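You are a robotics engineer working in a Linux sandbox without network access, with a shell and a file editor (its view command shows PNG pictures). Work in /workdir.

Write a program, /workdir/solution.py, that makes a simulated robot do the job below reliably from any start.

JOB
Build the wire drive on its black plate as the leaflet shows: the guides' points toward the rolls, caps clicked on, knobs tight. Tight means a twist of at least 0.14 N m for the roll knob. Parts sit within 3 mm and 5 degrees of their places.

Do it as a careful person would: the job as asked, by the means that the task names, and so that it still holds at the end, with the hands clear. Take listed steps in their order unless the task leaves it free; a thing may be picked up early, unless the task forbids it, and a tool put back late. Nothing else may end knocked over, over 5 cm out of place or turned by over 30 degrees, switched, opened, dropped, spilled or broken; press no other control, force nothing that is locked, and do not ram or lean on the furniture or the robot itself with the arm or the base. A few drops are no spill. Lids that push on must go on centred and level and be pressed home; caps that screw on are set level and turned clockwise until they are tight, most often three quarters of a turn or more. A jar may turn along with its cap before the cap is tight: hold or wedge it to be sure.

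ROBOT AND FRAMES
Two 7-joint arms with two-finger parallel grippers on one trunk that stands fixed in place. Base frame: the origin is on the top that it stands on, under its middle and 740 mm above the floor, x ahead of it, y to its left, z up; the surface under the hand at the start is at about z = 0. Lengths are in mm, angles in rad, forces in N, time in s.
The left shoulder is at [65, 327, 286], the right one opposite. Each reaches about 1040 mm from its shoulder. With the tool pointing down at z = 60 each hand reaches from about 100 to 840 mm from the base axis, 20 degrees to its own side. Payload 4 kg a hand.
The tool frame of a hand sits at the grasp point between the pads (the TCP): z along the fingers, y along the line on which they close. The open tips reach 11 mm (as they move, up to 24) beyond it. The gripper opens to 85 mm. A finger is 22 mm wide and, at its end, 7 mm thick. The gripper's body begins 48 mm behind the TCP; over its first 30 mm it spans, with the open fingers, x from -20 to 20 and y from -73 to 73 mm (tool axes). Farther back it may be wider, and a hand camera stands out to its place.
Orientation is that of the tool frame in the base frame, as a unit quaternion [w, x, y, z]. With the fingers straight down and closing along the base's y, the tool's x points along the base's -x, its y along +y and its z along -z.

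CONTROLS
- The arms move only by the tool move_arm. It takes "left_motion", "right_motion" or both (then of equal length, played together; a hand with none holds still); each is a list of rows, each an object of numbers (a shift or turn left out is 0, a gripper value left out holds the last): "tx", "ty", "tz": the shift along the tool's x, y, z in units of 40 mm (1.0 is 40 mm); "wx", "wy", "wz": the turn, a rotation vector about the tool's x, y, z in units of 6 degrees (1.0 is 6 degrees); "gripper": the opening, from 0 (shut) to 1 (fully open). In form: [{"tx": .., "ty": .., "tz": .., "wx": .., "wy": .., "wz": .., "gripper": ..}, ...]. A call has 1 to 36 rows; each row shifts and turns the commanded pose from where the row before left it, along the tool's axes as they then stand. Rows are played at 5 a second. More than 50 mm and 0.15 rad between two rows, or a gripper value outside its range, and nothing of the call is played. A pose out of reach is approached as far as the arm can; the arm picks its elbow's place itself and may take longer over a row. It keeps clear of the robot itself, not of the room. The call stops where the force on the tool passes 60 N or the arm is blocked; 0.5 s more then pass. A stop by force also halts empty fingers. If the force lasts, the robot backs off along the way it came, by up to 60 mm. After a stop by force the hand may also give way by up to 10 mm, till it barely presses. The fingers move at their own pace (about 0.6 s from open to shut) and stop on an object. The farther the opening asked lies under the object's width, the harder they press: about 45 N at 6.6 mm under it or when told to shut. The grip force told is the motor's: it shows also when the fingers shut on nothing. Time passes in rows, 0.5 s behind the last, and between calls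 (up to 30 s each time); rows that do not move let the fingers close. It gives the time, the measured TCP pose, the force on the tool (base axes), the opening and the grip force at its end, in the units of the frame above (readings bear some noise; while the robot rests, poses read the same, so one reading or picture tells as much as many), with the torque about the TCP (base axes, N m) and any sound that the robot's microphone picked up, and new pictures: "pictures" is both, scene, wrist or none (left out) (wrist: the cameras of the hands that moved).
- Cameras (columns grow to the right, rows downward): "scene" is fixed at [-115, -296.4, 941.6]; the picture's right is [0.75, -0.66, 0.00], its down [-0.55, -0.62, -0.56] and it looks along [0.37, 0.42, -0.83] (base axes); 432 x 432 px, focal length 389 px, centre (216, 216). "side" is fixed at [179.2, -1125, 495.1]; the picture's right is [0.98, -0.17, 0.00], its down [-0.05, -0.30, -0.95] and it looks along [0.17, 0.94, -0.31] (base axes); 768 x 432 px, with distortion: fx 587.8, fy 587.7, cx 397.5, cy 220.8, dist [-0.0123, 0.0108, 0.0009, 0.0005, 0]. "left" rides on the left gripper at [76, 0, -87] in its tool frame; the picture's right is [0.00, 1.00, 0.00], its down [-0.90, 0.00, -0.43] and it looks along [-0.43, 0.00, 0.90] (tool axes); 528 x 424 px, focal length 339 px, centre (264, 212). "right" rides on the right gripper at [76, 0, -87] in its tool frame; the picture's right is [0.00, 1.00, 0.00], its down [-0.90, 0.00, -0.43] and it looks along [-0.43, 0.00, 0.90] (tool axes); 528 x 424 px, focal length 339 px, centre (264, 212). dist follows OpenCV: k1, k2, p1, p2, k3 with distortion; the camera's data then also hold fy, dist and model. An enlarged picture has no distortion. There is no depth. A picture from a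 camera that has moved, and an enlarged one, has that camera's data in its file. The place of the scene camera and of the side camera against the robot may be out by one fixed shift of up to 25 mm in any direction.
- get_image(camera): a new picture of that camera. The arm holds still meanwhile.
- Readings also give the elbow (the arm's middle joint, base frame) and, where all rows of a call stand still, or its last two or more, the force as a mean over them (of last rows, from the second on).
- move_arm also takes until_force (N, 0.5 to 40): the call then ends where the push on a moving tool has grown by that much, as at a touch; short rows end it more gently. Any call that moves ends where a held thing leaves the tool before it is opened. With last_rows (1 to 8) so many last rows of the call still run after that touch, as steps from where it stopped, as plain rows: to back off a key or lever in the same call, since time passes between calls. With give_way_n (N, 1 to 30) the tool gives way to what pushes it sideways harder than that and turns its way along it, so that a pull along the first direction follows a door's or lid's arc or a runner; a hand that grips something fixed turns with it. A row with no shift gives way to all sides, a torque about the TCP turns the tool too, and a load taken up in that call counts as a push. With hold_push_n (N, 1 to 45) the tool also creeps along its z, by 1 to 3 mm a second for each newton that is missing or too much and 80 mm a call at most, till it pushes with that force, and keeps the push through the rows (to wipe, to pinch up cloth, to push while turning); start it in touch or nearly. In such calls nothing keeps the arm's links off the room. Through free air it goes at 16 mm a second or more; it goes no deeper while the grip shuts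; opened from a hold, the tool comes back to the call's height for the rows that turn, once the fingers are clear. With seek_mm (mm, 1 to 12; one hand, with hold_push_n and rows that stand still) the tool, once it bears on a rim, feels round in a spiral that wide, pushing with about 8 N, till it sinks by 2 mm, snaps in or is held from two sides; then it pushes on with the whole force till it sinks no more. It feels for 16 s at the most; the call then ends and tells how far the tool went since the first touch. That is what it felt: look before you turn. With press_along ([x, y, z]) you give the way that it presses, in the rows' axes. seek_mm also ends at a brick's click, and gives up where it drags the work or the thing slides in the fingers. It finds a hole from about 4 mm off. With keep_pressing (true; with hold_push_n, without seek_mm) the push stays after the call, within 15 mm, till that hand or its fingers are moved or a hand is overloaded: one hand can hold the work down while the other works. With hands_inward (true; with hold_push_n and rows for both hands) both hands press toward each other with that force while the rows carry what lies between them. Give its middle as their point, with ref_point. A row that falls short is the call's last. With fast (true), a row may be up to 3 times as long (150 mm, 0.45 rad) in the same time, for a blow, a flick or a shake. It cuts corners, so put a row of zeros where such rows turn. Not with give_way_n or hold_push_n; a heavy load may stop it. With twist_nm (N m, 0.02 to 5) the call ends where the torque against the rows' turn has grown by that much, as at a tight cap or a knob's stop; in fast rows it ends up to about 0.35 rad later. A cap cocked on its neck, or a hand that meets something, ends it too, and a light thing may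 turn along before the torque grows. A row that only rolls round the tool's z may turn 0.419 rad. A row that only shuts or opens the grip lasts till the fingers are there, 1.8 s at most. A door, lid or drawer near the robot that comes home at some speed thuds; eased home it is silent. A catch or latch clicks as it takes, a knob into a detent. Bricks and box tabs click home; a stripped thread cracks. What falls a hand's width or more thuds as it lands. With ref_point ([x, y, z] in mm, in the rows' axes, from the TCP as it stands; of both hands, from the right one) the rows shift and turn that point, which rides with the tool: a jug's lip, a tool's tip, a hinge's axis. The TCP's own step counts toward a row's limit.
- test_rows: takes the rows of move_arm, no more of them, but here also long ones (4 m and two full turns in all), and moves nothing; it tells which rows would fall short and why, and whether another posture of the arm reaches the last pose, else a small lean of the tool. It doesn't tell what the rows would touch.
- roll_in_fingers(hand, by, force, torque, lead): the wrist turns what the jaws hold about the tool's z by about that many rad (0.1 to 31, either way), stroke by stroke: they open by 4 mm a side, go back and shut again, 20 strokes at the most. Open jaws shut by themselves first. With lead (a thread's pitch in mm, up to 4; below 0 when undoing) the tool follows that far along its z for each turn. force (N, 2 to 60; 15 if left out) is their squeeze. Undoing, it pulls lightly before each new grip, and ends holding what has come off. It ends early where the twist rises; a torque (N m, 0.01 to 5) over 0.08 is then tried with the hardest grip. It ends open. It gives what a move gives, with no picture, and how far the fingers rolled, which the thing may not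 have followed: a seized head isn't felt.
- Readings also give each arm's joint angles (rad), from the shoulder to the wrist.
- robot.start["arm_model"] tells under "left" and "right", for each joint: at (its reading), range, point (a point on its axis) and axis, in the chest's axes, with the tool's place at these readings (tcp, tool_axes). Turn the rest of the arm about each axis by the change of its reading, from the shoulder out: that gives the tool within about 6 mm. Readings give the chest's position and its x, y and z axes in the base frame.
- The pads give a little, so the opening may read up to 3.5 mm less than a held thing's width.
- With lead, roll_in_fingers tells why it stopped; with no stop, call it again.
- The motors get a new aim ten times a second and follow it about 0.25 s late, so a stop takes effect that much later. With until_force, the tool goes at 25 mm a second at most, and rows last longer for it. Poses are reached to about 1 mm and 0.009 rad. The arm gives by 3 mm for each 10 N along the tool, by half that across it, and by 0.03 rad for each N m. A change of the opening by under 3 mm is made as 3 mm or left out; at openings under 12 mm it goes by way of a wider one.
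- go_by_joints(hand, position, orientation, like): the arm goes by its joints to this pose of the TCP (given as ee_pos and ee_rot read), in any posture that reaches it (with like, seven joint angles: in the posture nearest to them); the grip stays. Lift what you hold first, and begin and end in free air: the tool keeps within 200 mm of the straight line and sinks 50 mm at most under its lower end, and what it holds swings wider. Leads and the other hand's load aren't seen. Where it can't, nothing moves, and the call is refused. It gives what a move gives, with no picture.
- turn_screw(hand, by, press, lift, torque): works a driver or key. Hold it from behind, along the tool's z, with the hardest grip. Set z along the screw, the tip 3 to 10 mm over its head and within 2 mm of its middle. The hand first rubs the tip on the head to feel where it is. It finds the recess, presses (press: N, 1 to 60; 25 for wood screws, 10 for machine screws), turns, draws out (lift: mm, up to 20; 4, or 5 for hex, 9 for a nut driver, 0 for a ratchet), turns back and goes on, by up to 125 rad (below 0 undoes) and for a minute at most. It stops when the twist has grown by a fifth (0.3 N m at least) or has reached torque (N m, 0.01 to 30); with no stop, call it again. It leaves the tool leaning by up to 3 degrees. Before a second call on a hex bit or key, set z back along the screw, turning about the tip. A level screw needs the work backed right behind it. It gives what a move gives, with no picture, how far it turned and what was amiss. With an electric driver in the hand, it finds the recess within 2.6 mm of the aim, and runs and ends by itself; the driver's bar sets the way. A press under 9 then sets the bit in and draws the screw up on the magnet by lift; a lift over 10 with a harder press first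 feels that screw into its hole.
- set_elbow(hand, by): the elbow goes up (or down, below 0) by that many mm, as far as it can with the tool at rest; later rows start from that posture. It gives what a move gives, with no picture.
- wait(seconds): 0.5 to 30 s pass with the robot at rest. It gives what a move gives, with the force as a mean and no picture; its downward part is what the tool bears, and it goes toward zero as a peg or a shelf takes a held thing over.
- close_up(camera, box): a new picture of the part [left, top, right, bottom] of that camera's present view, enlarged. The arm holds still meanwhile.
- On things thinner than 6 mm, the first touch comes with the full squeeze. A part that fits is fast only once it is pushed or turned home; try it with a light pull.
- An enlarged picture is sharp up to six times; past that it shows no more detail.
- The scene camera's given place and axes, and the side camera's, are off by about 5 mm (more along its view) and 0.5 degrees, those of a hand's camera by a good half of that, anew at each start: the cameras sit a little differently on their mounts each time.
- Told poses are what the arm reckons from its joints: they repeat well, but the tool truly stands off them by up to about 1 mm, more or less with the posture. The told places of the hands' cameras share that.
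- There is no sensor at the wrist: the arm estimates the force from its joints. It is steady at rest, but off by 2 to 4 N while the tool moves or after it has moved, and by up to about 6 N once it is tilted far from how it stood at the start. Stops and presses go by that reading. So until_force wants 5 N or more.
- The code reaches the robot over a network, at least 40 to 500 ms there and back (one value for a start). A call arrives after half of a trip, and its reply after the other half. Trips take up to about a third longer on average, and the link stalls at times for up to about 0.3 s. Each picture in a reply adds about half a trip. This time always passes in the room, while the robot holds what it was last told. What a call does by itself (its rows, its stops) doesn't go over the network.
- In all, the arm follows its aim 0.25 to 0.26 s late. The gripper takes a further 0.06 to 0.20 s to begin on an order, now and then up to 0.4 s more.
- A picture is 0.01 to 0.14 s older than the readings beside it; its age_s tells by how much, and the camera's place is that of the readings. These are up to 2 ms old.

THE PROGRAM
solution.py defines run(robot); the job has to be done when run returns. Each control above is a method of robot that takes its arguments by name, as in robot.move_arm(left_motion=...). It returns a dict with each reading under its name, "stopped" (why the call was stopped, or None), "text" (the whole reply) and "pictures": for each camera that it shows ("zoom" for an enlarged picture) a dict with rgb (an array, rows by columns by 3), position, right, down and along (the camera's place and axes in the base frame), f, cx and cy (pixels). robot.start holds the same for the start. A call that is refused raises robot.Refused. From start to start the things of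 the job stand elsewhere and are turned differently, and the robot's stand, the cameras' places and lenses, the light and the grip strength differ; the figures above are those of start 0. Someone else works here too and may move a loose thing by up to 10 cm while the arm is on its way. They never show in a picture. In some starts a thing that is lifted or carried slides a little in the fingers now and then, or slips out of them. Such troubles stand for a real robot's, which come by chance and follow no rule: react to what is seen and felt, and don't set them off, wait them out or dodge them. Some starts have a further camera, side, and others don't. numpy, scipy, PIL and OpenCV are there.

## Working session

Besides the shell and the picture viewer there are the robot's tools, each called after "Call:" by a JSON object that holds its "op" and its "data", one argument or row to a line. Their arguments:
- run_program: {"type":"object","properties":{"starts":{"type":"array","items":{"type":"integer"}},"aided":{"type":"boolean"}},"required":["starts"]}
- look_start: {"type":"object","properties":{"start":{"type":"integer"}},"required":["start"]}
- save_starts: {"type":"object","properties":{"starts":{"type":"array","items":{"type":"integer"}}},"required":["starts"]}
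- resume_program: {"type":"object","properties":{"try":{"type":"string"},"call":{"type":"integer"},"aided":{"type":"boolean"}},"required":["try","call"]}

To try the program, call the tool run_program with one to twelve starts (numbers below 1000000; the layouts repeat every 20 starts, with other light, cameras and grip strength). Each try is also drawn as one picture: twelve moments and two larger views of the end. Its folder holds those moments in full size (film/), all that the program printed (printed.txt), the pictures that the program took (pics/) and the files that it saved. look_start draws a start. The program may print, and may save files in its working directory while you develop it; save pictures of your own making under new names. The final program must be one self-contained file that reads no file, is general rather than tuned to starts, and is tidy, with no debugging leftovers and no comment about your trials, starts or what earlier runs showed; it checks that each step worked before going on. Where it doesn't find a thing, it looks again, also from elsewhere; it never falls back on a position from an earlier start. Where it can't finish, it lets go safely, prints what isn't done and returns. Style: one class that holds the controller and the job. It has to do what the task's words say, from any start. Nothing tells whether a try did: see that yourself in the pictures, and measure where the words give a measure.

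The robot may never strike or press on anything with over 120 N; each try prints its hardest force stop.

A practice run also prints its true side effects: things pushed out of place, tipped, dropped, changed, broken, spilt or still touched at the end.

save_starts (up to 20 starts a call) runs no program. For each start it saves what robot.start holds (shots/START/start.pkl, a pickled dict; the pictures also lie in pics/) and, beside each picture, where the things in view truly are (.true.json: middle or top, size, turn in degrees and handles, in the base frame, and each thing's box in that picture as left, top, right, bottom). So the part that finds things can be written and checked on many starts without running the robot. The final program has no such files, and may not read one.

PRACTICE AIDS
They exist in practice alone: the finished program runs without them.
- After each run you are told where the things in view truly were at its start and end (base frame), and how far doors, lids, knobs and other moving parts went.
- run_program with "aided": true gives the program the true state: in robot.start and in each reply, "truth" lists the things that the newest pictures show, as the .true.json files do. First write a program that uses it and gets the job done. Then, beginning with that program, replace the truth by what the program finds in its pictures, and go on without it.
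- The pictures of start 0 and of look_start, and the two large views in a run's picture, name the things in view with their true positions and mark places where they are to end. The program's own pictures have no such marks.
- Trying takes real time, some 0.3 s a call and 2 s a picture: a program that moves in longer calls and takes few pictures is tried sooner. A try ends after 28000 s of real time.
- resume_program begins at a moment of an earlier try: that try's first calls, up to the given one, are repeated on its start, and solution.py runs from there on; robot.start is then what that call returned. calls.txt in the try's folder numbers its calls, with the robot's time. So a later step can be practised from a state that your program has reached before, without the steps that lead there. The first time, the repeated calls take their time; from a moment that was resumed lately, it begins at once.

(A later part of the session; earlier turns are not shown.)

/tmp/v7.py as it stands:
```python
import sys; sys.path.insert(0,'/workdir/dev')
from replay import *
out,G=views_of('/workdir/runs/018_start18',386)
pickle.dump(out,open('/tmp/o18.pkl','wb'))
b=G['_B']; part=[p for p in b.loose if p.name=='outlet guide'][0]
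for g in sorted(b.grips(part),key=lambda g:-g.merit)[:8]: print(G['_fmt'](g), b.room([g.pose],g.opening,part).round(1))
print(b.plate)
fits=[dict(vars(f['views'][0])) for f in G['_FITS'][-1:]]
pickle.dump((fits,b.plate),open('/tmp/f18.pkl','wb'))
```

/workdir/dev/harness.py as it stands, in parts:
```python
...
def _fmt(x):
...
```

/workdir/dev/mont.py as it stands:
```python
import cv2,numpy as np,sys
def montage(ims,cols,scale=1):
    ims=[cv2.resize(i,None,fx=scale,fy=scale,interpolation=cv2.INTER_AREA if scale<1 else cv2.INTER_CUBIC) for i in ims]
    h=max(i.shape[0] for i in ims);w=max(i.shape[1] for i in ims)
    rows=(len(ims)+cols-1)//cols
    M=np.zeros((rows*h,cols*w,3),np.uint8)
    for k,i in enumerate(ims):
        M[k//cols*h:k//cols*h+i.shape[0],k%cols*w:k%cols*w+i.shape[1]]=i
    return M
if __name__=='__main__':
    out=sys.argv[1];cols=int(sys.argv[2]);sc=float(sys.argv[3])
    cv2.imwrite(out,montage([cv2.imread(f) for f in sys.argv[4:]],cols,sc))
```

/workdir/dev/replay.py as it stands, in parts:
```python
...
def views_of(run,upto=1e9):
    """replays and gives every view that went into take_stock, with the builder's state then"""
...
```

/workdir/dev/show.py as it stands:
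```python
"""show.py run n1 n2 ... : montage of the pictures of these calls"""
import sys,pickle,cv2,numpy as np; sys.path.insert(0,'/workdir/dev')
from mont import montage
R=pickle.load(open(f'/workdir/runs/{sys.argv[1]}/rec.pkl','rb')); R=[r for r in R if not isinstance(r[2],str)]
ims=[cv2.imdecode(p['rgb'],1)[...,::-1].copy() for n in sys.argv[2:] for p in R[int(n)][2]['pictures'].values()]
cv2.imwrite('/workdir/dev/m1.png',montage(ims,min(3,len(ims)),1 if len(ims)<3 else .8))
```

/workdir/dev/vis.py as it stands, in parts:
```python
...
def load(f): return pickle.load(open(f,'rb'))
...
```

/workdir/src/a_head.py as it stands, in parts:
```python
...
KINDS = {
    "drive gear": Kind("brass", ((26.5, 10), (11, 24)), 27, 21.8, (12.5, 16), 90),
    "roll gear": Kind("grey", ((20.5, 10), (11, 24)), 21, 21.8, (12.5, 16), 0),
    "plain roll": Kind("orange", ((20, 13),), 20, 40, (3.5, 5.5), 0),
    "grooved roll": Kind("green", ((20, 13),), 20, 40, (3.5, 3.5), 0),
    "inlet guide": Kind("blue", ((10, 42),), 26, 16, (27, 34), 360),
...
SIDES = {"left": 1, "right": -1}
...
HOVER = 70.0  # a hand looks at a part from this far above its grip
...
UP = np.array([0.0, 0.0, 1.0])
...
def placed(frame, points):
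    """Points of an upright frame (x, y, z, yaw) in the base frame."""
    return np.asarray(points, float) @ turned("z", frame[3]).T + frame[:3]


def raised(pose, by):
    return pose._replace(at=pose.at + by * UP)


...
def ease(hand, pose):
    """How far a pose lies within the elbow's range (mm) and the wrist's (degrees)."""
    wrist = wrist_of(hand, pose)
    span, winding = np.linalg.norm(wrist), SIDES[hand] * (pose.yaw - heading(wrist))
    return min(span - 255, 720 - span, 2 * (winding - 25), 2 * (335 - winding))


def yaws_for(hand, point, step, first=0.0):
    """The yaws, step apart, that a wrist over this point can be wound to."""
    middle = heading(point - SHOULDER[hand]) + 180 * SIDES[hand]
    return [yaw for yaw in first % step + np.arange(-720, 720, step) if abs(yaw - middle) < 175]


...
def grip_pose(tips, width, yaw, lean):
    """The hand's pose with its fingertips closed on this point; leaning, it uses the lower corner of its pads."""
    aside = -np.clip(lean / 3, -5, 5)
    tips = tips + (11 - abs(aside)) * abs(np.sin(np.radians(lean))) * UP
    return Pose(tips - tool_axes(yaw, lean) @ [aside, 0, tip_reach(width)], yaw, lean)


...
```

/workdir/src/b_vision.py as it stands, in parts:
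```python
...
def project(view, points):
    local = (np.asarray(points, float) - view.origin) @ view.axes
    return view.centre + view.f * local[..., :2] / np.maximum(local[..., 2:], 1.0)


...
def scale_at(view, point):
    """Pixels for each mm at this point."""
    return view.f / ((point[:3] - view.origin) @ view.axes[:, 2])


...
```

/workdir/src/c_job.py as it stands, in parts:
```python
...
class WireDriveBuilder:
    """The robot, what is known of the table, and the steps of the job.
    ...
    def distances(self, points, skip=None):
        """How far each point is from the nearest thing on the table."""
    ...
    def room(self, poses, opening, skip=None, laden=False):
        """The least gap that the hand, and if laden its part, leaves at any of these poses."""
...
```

View /workdir/dev/m1.png

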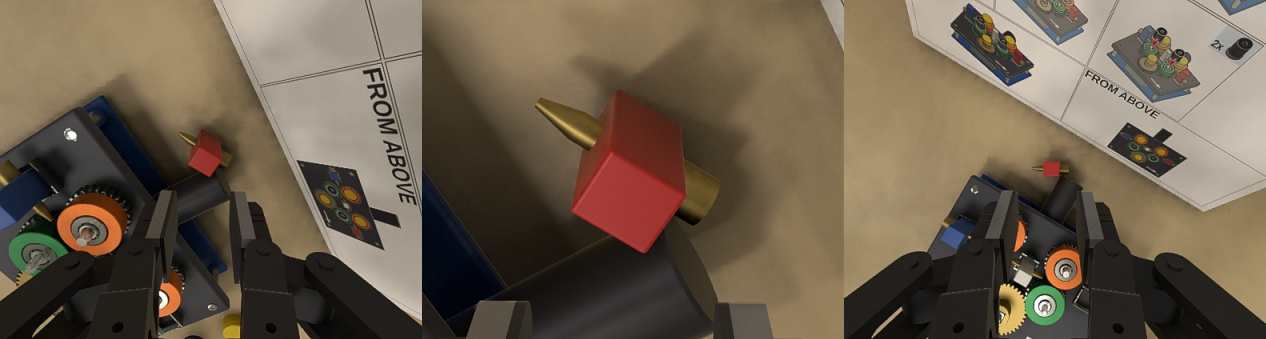

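```bash
cd /workdir; sed -i 's/,386)/,385)/' /tmp/v7.py; python3 /tmp/v7.py; cat > /tmp/v8.py <<'E'
import os; os.chdir('/workdir')
exec(open('dev/vis.py').read())
out=load('/tmp/o18.pkl'); fits,plate=load('/tmp/f18.pkl')
def draw(v,end,k=1):
    im=cv2.resize(np.ascontiguousarray(v.rgb[...,::-1]),None,fx=k,fy=k,interpolation=cv2.INTER_CUBIC); im=np.clip(im.astype(float)*1.8,0,255).astype(np.uint8)
    for e,c in((117,(255,0,255)),(end,(0,255,0))):
      for a in np.radians(np.arange(0,360,10)):
        p=project(v,placed(plate,[15.5*np.cos(a),e,-22+15.5*np.sin(a)]))*k; cv2.circle(im,tuple(p.astype(int)),1,c,-1)
    return im
ims=[draw(SimpleNamespace(**fits[0]),122)]
for r in out:
    v=SimpleNamespace(**r['view']); u=project(v,placed(plate,[0,117,-22]))
    if r['cal'] and (u>40).all() and (u<[480,380]).all() and not v.fingers[int(u[1]),int(u[0])] and len(ims)<6 and scale_at(v,placed(plate,[0,117,-22]))>1.2:
        x,y=(u*5).astype(int); ims.append(np.pad(draw(v,122,5),((212,212),(264,264),(0,0)))[y:y+424,x:x+528])
cv2.imwrite('dev/m1.png',montage(ims,3,.85))
E
python3 /tmp/v8.py
```

```text
G(-2.7,<outlet guide [494.1 -81.1]>,right,P(494.1,-81.1,50.9,y-152.2,l0.0),18,28) -1.0
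G(-3.4,<outlet guide [494.1 -81.1]>,left,P(494.1,-81.1,50.9,y27.8,l0.0),18,28) -1.0
G(-3.4,<outlet guide [494.1 -81.1]>,left,P(494.1,-81.1,50.9,y207.8,l0.0),18,28) -1.0
G(-4.2,<outlet guide [494.1 -81.1]>,right,P(494.6,-82.0,59.7,y-62.2,l12.0),16,21) 2.5
G(-5.0,<outlet guide [494.1 -81.1]>,left,P(489.1,-71.5,59.6,y117.8,l38.0),16,21) 6.7
G(-5.3,<outlet guide [494.1 -81.1]>,right,P(489.1,-71.5,59.6,y-242.2,l38.0),16,21) 6.7
G(-5.7,<outlet guide [494.1 -81.1]>,left,P(490.5,-74.3,60.2,y117.8,l30.0),16,21) 4.5
G(-5.7,<outlet guide [494.1 -81.1]>,right,P(496.1,-84.9,60.3,y-62.2,l22.0),16,21) 3.0
[ 376.2  -110.1    50.    -90.05]
```

View /workdir/dev/m1.png

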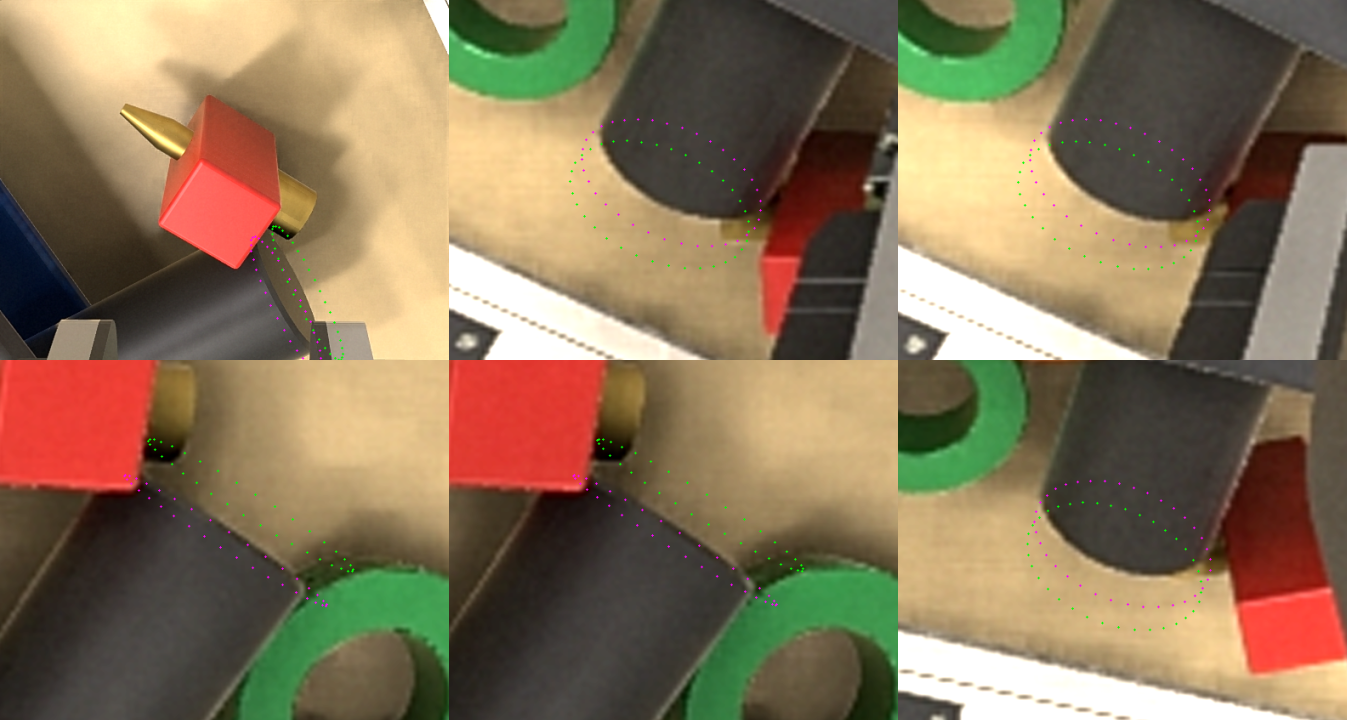

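```bash
cd /workdir; awk '/INSTALL outlet/,/SEARCH/' runs/018_start29/log.txt | cut -c1-200; cat > /tmp/v9.py <<'E'
import sys; sys.path.insert(0,'/workdir/dev')
from replay import *
import re
n=int(sys.argv[2])
out,G=views_of('/workdir/runs/'+sys.argv[1],n); globals().update({k:v for k,v in G.items() if not k.startswith('__')})
b=G['_B']; part=[p for p in b.loose if p.name==sys.argv[3]][0]; kind=KINDS[part.name]
print([_fmt(p) for p in b.loose],part.yaw)
for hand in SIDES:
  for yaw in yaws_for(hand,part.foot,90,part.yaw):
    row=[]
    for lean in (-38,-30,-22,-12,0,12,22,30,38,46):
        pose=grip_pose(part.foot+kind.tips[0]*UP,16,yaw,lean)
        row.append(f"{lean}:{min(ease(hand,pose),ease(hand,raised(pose,HOVER))):.0f}/{b.room([raised(pose,z) for z in (0,15,35,HOVER)],26,part):.0f}")
    print(hand,round(yaw),*row)
E
n=$(awk '/INSTALL outlet/,/SEARCH/' runs/018_start29/log.txt | grep -m1 'no room' | awk '{print $1}'); python3 /tmp/v9.py 018_start29 $n 'outlet guide'; python3 dev/show.py 018_start29 $((n-1)) $n
```

```text
 308  577.3 INSTALL outlet guide
 308  577.3   PICK outlet guide G(2.3,<outlet guide [147.3 348.1]>,right,P(154.9,340.4,52.6,y-45.0,l38.0),16,26)
 309  580.7     > move l 7  [394.7 -8.8 343.9] F [0.2 1.2 -0.1] w 22.0 j 1.2 0.4 0.7 1.3 -0.3 1.5 -0.6 
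 310  587.0     > go_b l 0  [250.0 539.6 344.4] F [0.8 0.5 1.1] w 22.0 j -0.8 -0.1 -0.0 1.8 -0.0 1.4 0.8 
 310  587.0     TRAVEL P(154.9,340.4,122.6,y-45.0,l38.0)
 311  592.9       > go_b r 0  [248.5 350.5 344.2] F [-1.2 -0.9 -0.3] w 24.0 j 1.0 0.9 -0.0 0.6 -0.6 1.5 1.3 
 312  595.4       > move r 9  [155.1 340.5 123.7] F [-2.3 -1.4 -0.3] w 24.0 j 1.1 0.9 -0.2 1.3 -0.7 0.8 1.6 
 312  595.4     INSPECT <outlet guide [147.3 348.1]>
 313  595.4       > get_image
 314  595.4       > close_up
 314  595.4       fit_edges outlet guide [146.62 346.89  -0.08  89.65   0.     0.  ] d [-0.11  0.11 -0.08 -0.35  0.    0.  ] share 1.00
 314  595.4       = True
 314  595.4     !! the right hand has no room round the outlet guide
 314  595.4   RECOVER
 315  598.1     > move r 4  [155.3 340.7 164.9] F [-1.3 -1.6 -1.1] w 24.0 j 1.1 0.8 -0.1 1.3 -0.7 0.9 1.6 
 315  598.1     LOOK_ROUND
 315  598.1   SEARCH outlet guide
['<cap [ 455.7 -244.9]>', '<knob [ 378.1 -223.3]>', '<knob [ 312.8 -137.6]>', '<cap [ 205.1 -386.2]>', '<cap [ 605.7 -297.9]>', '<knob [450.  -41.6]>', '<outlet guide [146.6 346.9]>'] 269.6516302376834
left 90 -38:-51/-30 -30:-82/-37 -22:-110/-43 -12:-134/-44 0:-139/-40 12:-116/-32 22:-83/-21 30:-52/-11 38:-20/-2 46:-12/1
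left 180 -38:34/18 -30:-3/16 -22:-40/7 -12:-87/-17 0:-139/-42 12:-180/-64 22:-189/-85 30:-169/-87 38:-138/-86 46:-103/-82
left 270 -38:-20/-2 -30:-52/-11 -22:-83/-21 -12:-116/-32 0:-139/-40 12:-134/-44 22:-110/-43 30:-82/-37 38:-51/-30 46:-19/-23
left 360 -38:-138/-86 -30:-169/-87 -22:-189/-85 -12:-180/-74 0:-139/-66 12:-87/-52 22:-40/-30 30:-42/-10 38:-43/12 46:-44/19
right -270 -38:-30/-30 -30:-32/-37 -22:-33/-43 -12:-35/-44 0:-36/-40 12:-40/-32 22:-92/-21 30:-130/-11 38:-166/-2 46:-199/1
right -180 -38:-19/18 -30:-8/16 -22:2/7 -12:13/-17 0:22/-42 12:28/-64 22:30/-85 30:30/-87 38:28/-86 46:23/-82
right -90 -38:-166/-2 -30:-130/-11 -22:-92/-21 -12:-40/-32 0:22/-40 12:87/-44 22:143/-43 30:188/-37 38:228/-30 46:194/-23
right 0 -38:28/-86 -30:30/-87 -22:30/-85 -12:28/-74 0:22/-66 12:13/-52 22:2/-30 30:-8/-10 38:-19/12 46:-30/19
```

View /workdir/dev/m1.png

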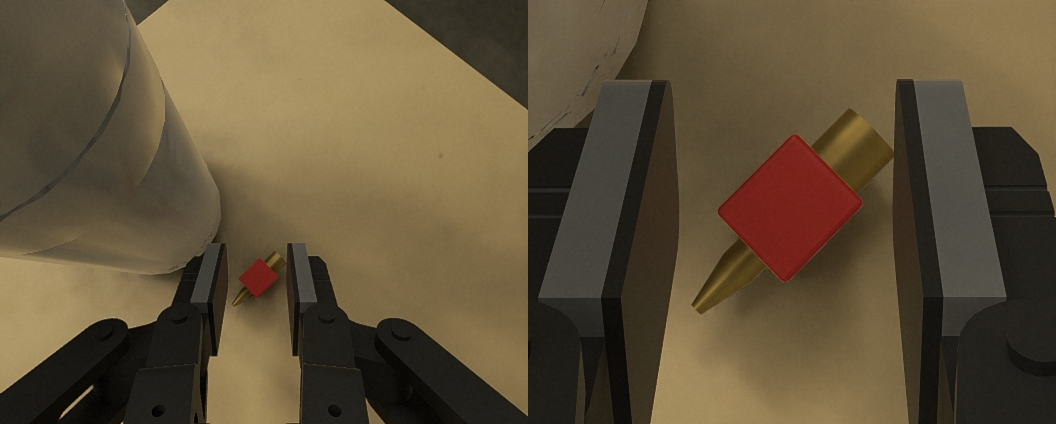

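```bash
cd /workdir; cat > dev/cover.py <<'E'
exec(open('dev/vis.py').read()); exec(open('src/c_job.py').read())
b=WireDriveBuilder.__new__(WireDriveBuilder); b.plate=np.array([376,-10,50,-90.]); b.leaflet=np.array([540,-10,0,-90.]); b.loose=[];b.built=[];b.barred=[];b.hand=None
def has(name,x,y,yaw,leans):
    kind=KINDS[name]; foot=np.array([x,y,0.]); sq='guide' in name
    for lean in leans:
      for hand in SIDES:
        for w in yaws_for(hand,foot,90,yaw) if sq else yaws_for(hand,foot,15):
            for tips,play in zip(kind.tips,(10,5)):
                pose=grip_pose(foot+tips*UP,kind.width,w,lean)
                if min(ease(hand,pose),ease(hand,raised(pose,HOVER)))<0: break
                if b.room([raised(pose,z) for z in (0,15,35,HOVER)],kind.width+play+2*sq)>1: return True
    return False
leans=eval(sys.argv[2]); name=sys.argv[1]
for y in range(680,-30,-30):
    s=''
    for x in range(-20,700,20):
        if b.distances(np.array([[x,y,5.]]))[0]<20: s+='#'; continue
        ys=range(0,90,10) if 'guide' in name else [0]
        n=sum(not has(name,x,y,w,leans) for w in ys); s+='.' if n==0 else str(n)
    print(f'{y:4d}',s)
E
python3 dev/cover.py 'outlet guide' '(0,12,22,30,38)' > /tmp/c1 & python3 dev/cover.py 'outlet guide' '(0,12,22,30,38,46,-12,-22,-30,-38,-46)' > /tmp/c2; wait; python3 dev/cover.py 'plain roll' '(0,12,22,30,38,46,-12,-22,-30,-38,-46)' > /tmp/c3;  paste /tmp/c1 /tmp/c2 /tmp/c3
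```

```text
 680 ....................................	 680 ....................................	 680 ....................................
 650 ....................................	 650 ....................................	 650 ....................................
 620 ....................................	 620 ....................................	 620 ....................................
 590 ....................................	 590 ....................................	 590 ....................................
 560 ....................................	 560 ....................................	 560 ....................................
 530 ....................................	 530 ....................................	 530 ....................................
 500 ....................................	 500 ....................................	 500 ....................................
 470 ..13331.............................	 470 ....................................	 470 ....................................
 440 3599999531..........................	 440 ....................................	 440 ....................................
 410 6999999963..........................	 410 ....................................	 410 ....................................
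 380 69#####964..........................	 380 ..#####.............................	 380 ..#####.............................
 350 4#######421.........................	 350 .#######............................	 350 .#######............................
 320 2#######2...........................	 320 1#######............................	 320 .#######............................
 290 .#######............................	 290 .#######............................	 290 .#######............................
 260 ..3###..............................	 260 ..1###..............................	 260 ...###..............................
 230 ..111...........................1134	 230 ....1.............................12	 230 ....................................
 200 ...........................#########	 200 ...........................#########	 200 ...........................#########
 170 ...........................#########	 170 ...........................#########	 170 ...........................#########
 140 ...........................#########	 140 ...........................#########	 140 ...........................#########
 110 ................#########..#########	 110 ................#########..#########	 110 ................#########..#########
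  80 244421..........#########..#########	  80 ................#########..#########	  80 ................#########..#########
  50 #####2..........#########..#########	  50 #####...........#########..#########	  50 #####...........#########..#########
  20 ######1.........####################	  20 ######..........####################	  20 ######..........####################
 -10 #######.........####################	 -10 #######.........####################	 -10 #######.........####################
```

```bash
cd /workdir; awk '/INSTALL left cap/,/INSTALL right cap/' runs/018_start23/log.txt | grep -v 'get_image\|close_up' | awk '/= H/{p=1} p' | cut -c1-190 | head -26; echo;  awk '/INSTALL inlet/,/RECOVER/' runs/018_start35/log.txt | grep -v 'get_image\|close_up' | awk '/= H/{p=1} p' | cut -c1-250; grep -h -B2 -A0 'left the tool' runs/018*/log.txt | grep -v '^--' | grep 'left the tool' | cut -c1-110
```

```text
 345  615.6     = H(cap,[-0.69 -0.   27.3 ],l0.4,t285.0,w26.8)
 345  615.6   FIT left cap
 345  615.6     LINE_UP left cap
 345  615.6       TRAVEL P(364.2,124.7,135.3,y-240.3,l0.4)
 346  619.3         > move r 15  [364.7 124.7 135.4] F [0.7 -1.7 -1.1] w 26.8 j 0.9 0.7 -0.1 1.4 0.1 1.0 -2.1 
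 347  619.3       MEASURE_HOLD view
 348  619.3         fit_edges cap [  2.3    0.08 -27.19 285.     0.    -0.35] d [1.62 0.08 0.11 0.   0.   0.02] share 0.62
 348  619.3         fit_edges cap [  0.7    0.63 -28.62 285.     0.    -0.38] d [ 0.    0.03  0.18  0.    0.   -0.01] share 0.27
 348  619.3         fit_edges cap [  3.07  -0.37 -26.67 285.     0.    -6.76] d [-0.35  0.23  0.57  0.    0.   -0.39] share 0.81
 348  619.3         = H(cap,[-3.07 -0.37 26.67],l6.8,t285.0,w26.8)
 348  619.3       !! the cap sits askew in the fingers
 348  619.3     !! the cap sits askew in the fingers
 348  619.3   RECOVER
 349  621.0     > move r 3  [364.6 124.4 164.6] F [0.1 -0.2 -0.5] w 26.8 j 0.9 0.7 -0.1 1.3 0.1 1.1 -2.1 
 349  621.0     PUT_DOWN
 349  621.0       TRAVEL P(179.6,119.9,96.9,y-240.0,l6.8)
 350  623.2         > move r 8  [180.0 119.9 96.2] F [0.6 -0.3 0.3] w 26.8 j 1.3 0.7 -0.1 1.6 0.2 0.9 -2.5 
 351  623.2       MEASURE_HOLD view
 352  623.2         fit_edges cap [  2.95  -0.24 -26.62 285.     0.    -6.76] d [-0.12  0.14  0.05  0.    0.    0.  ] share 0.77
 352  623.2         fit_edges cap [  3.24  -0.32 -26.98 285.     0.    -6.81] d [-0.01  0.06  1.18  0.    0.   -0.05] share 0.80
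 352  623.2         = H(cap,[-2.95 -0.24 26.62],l6.8,t285.0,w26.8)
 352  623.2       TRAVEL P(179.7,120.1,96.8,y-240.0,l6.8)
 353  624.8         > move r 3  [179.7 120.1 96.3] F [-0.8 0.7 0.1] w 26.8 j 1.3 0.7 -0.1 1.6 0.2 0.9 -2.5 
 354  626.1       > move r 4  [179.6 120.3 40.8] F [0.9 -0.2 -1.0] w 26.8 j 1.3 0.8 -0.1 1.7 0.2 0.8 -2.5 
 355  627.7       > move r 3 {'until_force': 6} [180.5 119.8 25.9] F [-0.3 -0.4 0.4] w 26.8 j 1.3 0.8 -0.1 1.7 0.2 0.8 -2.6 {'stopped': 'stopped in row 3 (right hand): the force on the tool 
 356  629.1       > move r 1  [180.4 119.8 25.8] F [-0.2 -0.3 -0.3] w 34.4 j 1.3 0.8 -0.1 1.7 0.2 0.8 -2.6 

 318  534.6     = H(inlet guide,[-0.19  0.   51.6 ],l-0.2,t-90.0,w17.9)
 318  534.6   FIT inlet guide
 318  534.6     LINE_UP inlet guide
 318  534.6       TRAVEL P(393.4,65.4,159.6,y-0.0,l-0.2)
 319  539.9         > move l 23  [392.9 65.4 159.7] F [0.0 -1.5 0.3] w 17.9 j 0.3 0.5 -0.5 1.8 0.3 0.9 2.2 
 320  539.9       MEASURE_HOLD view
 321  539.9         fit_edges inlet guide [ -0.3   -0.08 -51.63 -90.     0.     0.25] d [-0.49 -0.08 -0.03  0.    0.    0.03] share 0.76
 321  539.9         fit_edges inlet guide [  0.18  -0.4  -53.21 -90.     0.     0.94] d [ 0.    0.2  -0.11  0.    0.    0.71] share 0.89
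 321  539.9         = H(inlet guide,[ 0.3  -0.08 51.63],l-0.3,t-90.0,w17.9)
 321  539.9       LOCATE_PLATE view
 321  539.9         fit_edges plate [375.89 -10.76  50.   -90.     0.     0.  ] d [ 0.21 -1.24  0.    0.05] share 0.75
 321  539.9         = [ 0.21 -1.24  0.    0.05]
 321  539.9       = P(394.0,64.2,101.6,y0.0,l-0.3)
 321  539.9     PUSH_HOME P(394.0,64.2,101.6,y0.0,l-0.3) inlet guide
 322  541.9       > move l 3  [393.2 64.1 123.6] F [0.4 -1.4 0.6] w 17.9 j 0.3 0.6 -0.5 1.8 0.3 0.8 2.1 
 323  543.1       > move l 3  [394.3 63.9 118.5] F [0.7 0.3 0.3] w 17.9 j 0.3 0.6 -0.5 1.8 0.4 0.8 2.1 
 324  548.0       > move l 24 {'until_force': 5} [394.0 64.7 104.4] F [2.1 1.9 1.9] w 17.9 j 0.3 0.6 -0.5 1.9 0.4 0.8 2.1 {'stopped': 'stopped in row 22 (left hand): the force on the tool changed by as muc'}
 325  550.3       > move l 8 {'hold_push_n': 12} [394.0 64.4 104.2] F [0.5 3.5 10.3] w 17.9 j 0.3 0.6 -0.5 1.9 0.4 0.8 2.1 
 325  550.3       = False
 326  551.7     > move l 4  [394.5 64.7 159.3] F [2.0 -1.6 0.7] w 17.9 j 0.3 0.5 -0.5 1.8 0.3 0.9 2.2 
 326  551.7     !! the inlet guide doesn't go in
 326  551.7   RECOVER
  60  118.8     > move r 4  [333.3 112.5 106.3] F [0.2 0.0 -0.3] w 0.0 j 1.3 0.7 0.5 1.5 -0.4 1.0 -1.5 {'stopp
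 358  682.6         > move r 19  [454.6 17.3 164.3] F [-0.1 1.4 -1.4] w 0.0 j 1.0 0.6 0.4 1.5 -0.3 1.1 0.1 {'s
  84  151.4     > move l 4  [382.8 408.2 106.1] F [0.5 -0.9 -0.2] w 0.0 j -0.4 0.4 -0.2 2.2 0.2 0.6 1.9 {'stop
 159  272.1     > move r 4  [282.2 292.8 106.6] F [1.9 1.5 0.5] w 0.0 j 1.2 1.0 0.0 0.8 -0.0 1.3 -1.7 {'stoppe
  80  149.0     > move r 4  [227.2 254.5 106.4] F [-0.5 -0.6 0.9] w 0.0 j 1.4 0.9 0.1 1.1 -0.1 1.1 -1.5 {'stop
 239  445.3     > move l 4  [291.4 -299.8 96.1] F [0.6 1.3 1.8] w 22.8 j 1.2 1.1 0.1 0.8 -0.1 1.3 2.2 {'stoppe
 281  545.9         > move l 32  [360.9 63.6 148.8] F [0.0 0.8 -1.2] w 0.0 j 0.5 0.4 -0.3 1.9 0.2 0.8 1.1 {'st
 173  309.2     > move r 4  [219.3 422.8 108.9] F [-1.4 1.0 -0.5] w 0.0 j 1.5 1.0 0.3 0.9 -0.3 0.8 0.1 {'stopp
 221  376.4     > move r 4  [377.2 -213.1 95.2] F [-1.6 1.5 -0.5] w 28.3 j 0.7 0.4 0.5 2.2 -0.4 0.6 0.5 {'stop
 102  230.7     > move l 4  [337.5 63.1 106.1] F [-3.0 -0.6 -2.4] w 0.0 j 0.7 0.5 -0.1 2.0 0.0 0.7 1.3 {'stopp
 219  469.6     > move l 4  [155.5 -129.1 95.4] F [-1.2 -1.4 -0.8] w 1.6 j 1.6 0.6 0.4 1.7 -0.3 0.8 -0.6 {'sto
```

```bash
cd /workdir; awk '/INSTALL middle/,/FIT outlet/' runs/018_start18/log.txt | grep -v 'get_image\|close_up' | cut -c1-290 | awk '/FORGET/{p=1} p' | head -22; echo;  awk '/INSTALL inlet/,/INSTALL middle/' runs/018_start34/log.txt | grep -v 'get_image\|close_up' | awk '/FORGET/{p=1} p' | cut -c1-290 | head -24
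```

```text
 353  673.2     FORGET <middle guide [483.3 143.8]>
 354  674.7     > move r 4  [482.8 144.1 81.1] F [-1.1 0.5 -0.2] w 22.0 j 1.1 1.0 0.5 1.0 -0.5 1.2 -0.7 
 355  677.1     > move r 3 {'until_force': 12} [483.5 144.4 50.9] F [-1.9 2.0 0.5] w 22.0 j 1.1 1.0 0.5 1.1 -0.5 1.1 -0.7 
 356  678.5     > move r 1  [483.7 144.5 51.2] F [-2.1 2.3 0.5] w 12.1 j 1.0 1.0 0.5 1.1 -0.5 1.1 -0.7 
 357  680.1     > move r 4  [483.3 143.3 120.9] F [-0.7 1.5 0.7] w 12.1 j 1.1 1.0 0.5 1.0 -0.5 1.3 -0.7 
 357  680.1     = H(middle guide,[-0.25  0.   51.2 ],l-0.1,t360.0,w12.1)
 357  680.1   FIT middle guide
 357  680.1     LINE_UP middle guide
 357  680.1       TRAVEL P(394.2,-109.8,159.2,y-90.0,l-0.1)
 358  682.6         > move r 19  [454.6 17.3 164.3] F [-0.1 1.4 -1.4] w 0.0 j 1.0 0.6 0.4 1.5 -0.3 1.1 0.1 {'stopped': 'stopped in row 9 (right hand): the held thing left the tool; the comma', 'heard': 'thud'}
 359  684.1       > move r 1  [454.5 17.1 164.4] F [-0.5 1.5 -0.4] w 20.1 j 1.0 0.6 0.4 1.5 -0.3 1.1 0.1 
 359  684.1       !! the middle guide slipped out of the fingers
 359  684.1     !! the middle guide slipped out of the fingers
 359  684.1   RECOVER
 360  685.5     > move r 3  [454.9 17.3 165.4] F [-0.5 1.0 -0.2] w 20.1 j 1.0 0.6 0.4 1.5 -0.3 1.1 0.1 
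 360  685.5     LOOK_ROUND
 360  685.5       TRAVEL P(430.3,2.4,229.2,y-150.0,l25.0)
 361  687.8         > move r 7  [429.8 2.2 229.2] F [-0.8 1.5 1.3] w 20.1 j 1.2 0.3 0.5 1.9 -0.1 0.5 -0.1 
 362  687.8   PICK middle guide G(18.7,<middle guide [468.8  50.2]>,right,P(468.8,50.2,51.0,y-150.0,l0.0),12,22)
 362  687.8     TRAVEL P(468.8,50.2,121.0,y-150.0,l0.0)
 363  691.0       > move r 8  [469.0 49.8 120.3] F [-0.6 1.3 0.1] w 20.1 j 1.0 0.8 0.4 1.4 -0.3 1.1 0.0 
 363  691.0     INSPECT <middle guide [468.8  50.2]>

 276  533.9     FORGET <inlet guide [375.8 322.4]>
 277  535.3     > move l 3  [376.1 322.7 81.1] F [-0.5 0.8 -0.1] w 25.7 j 0.3 0.4 0.4 2.3 -0.3 0.5 -0.4 
 278  537.7     > move l 3 {'until_force': 12} [375.4 322.4 51.0] F [-1.0 1.5 -1.0] w 25.7 j 0.2 0.5 0.3 2.3 -0.4 0.4 -0.3 
 279  539.1     > move l 1  [375.6 322.4 51.1] F [-0.8 1.3 -0.8] w 18.4 j 0.2 0.5 0.3 2.3 -0.4 0.4 -0.3 
 280  540.7     > move l 4  [376.2 322.3 121.0] F [0.2 1.8 -0.9] w 18.4 j 0.4 0.3 0.4 2.2 -0.2 0.6 -0.5 
 280  540.7     = H(inlet guide,[ 0.1  0.  51.1],l0.1,t-90.0,w18.4)
 280  540.7   FIT inlet guide
 280  540.7     LINE_UP inlet guide
 280  540.7       TRAVEL P(294.3,-35.4,159.1,y-0.1,l0.1)
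 281  545.9         > move l 32  [360.9 63.6 148.8] F [0.0 0.8 -1.2] w 0.0 j 0.5 0.4 -0.3 1.9 0.2 0.8 1.1 {'stopped': 'stopped in row 22 (left hand): the held thing left the tool; the comma', 'heard': 'thud'}
 282  547.2       > move l 1  [360.8 63.6 148.6] F [-0.7 0.7 -1.7] w 26.7 j 0.5 0.4 -0.3 1.9 0.2 0.8 1.1 
 282  547.2       !! the inlet guide slipped out of the fingers
 282  547.2     !! the inlet guide slipped out of the fingers
 282  547.2   RECOVER
 283  548.6     > move l 3  [360.9 63.7 165.5] F [-1.1 1.4 -1.2] w 26.7 j 0.5 0.4 -0.3 1.9 0.2 0.9 1.2 
 283  548.6     LOOK_ROUND
 283  548.6       TRAVEL P(376.2,89.6,229.1,y60.0,l25.0)
 284  550.8         > move l 7  [376.5 89.5 229.2] F [0.4 1.3 0.0] w 26.7 j -0.1 0.4 -0.5 1.8 -0.3 1.1 1.8 
 285  550.8   PICK inlet guide G(19.1,<inlet guide [370.8  84.5]>,left,P(370.8,84.5,50.9,y60.0,l0.0),16,26)
 285  550.8     TRAVEL P(370.8,84.5,120.9,y60.0,l0.0)
 286  553.9       > move l 7  [370.3 84.5 121.0] F [-0.4 0.9 -1.4] w 26.7 j 0.4 0.5 -0.3 1.9 0.2 0.7 1.2 
 286  553.9     INSPECT <inlet guide [370.8  84.5]>
 288  553.9       fit_edges inlet guide [370.21  83.95   0.04 165.43   0.     0.  ] d [-0.11 -0.13  0.04  3.43  0.    0.  ] share 0.90
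 288  553.9       = True
```

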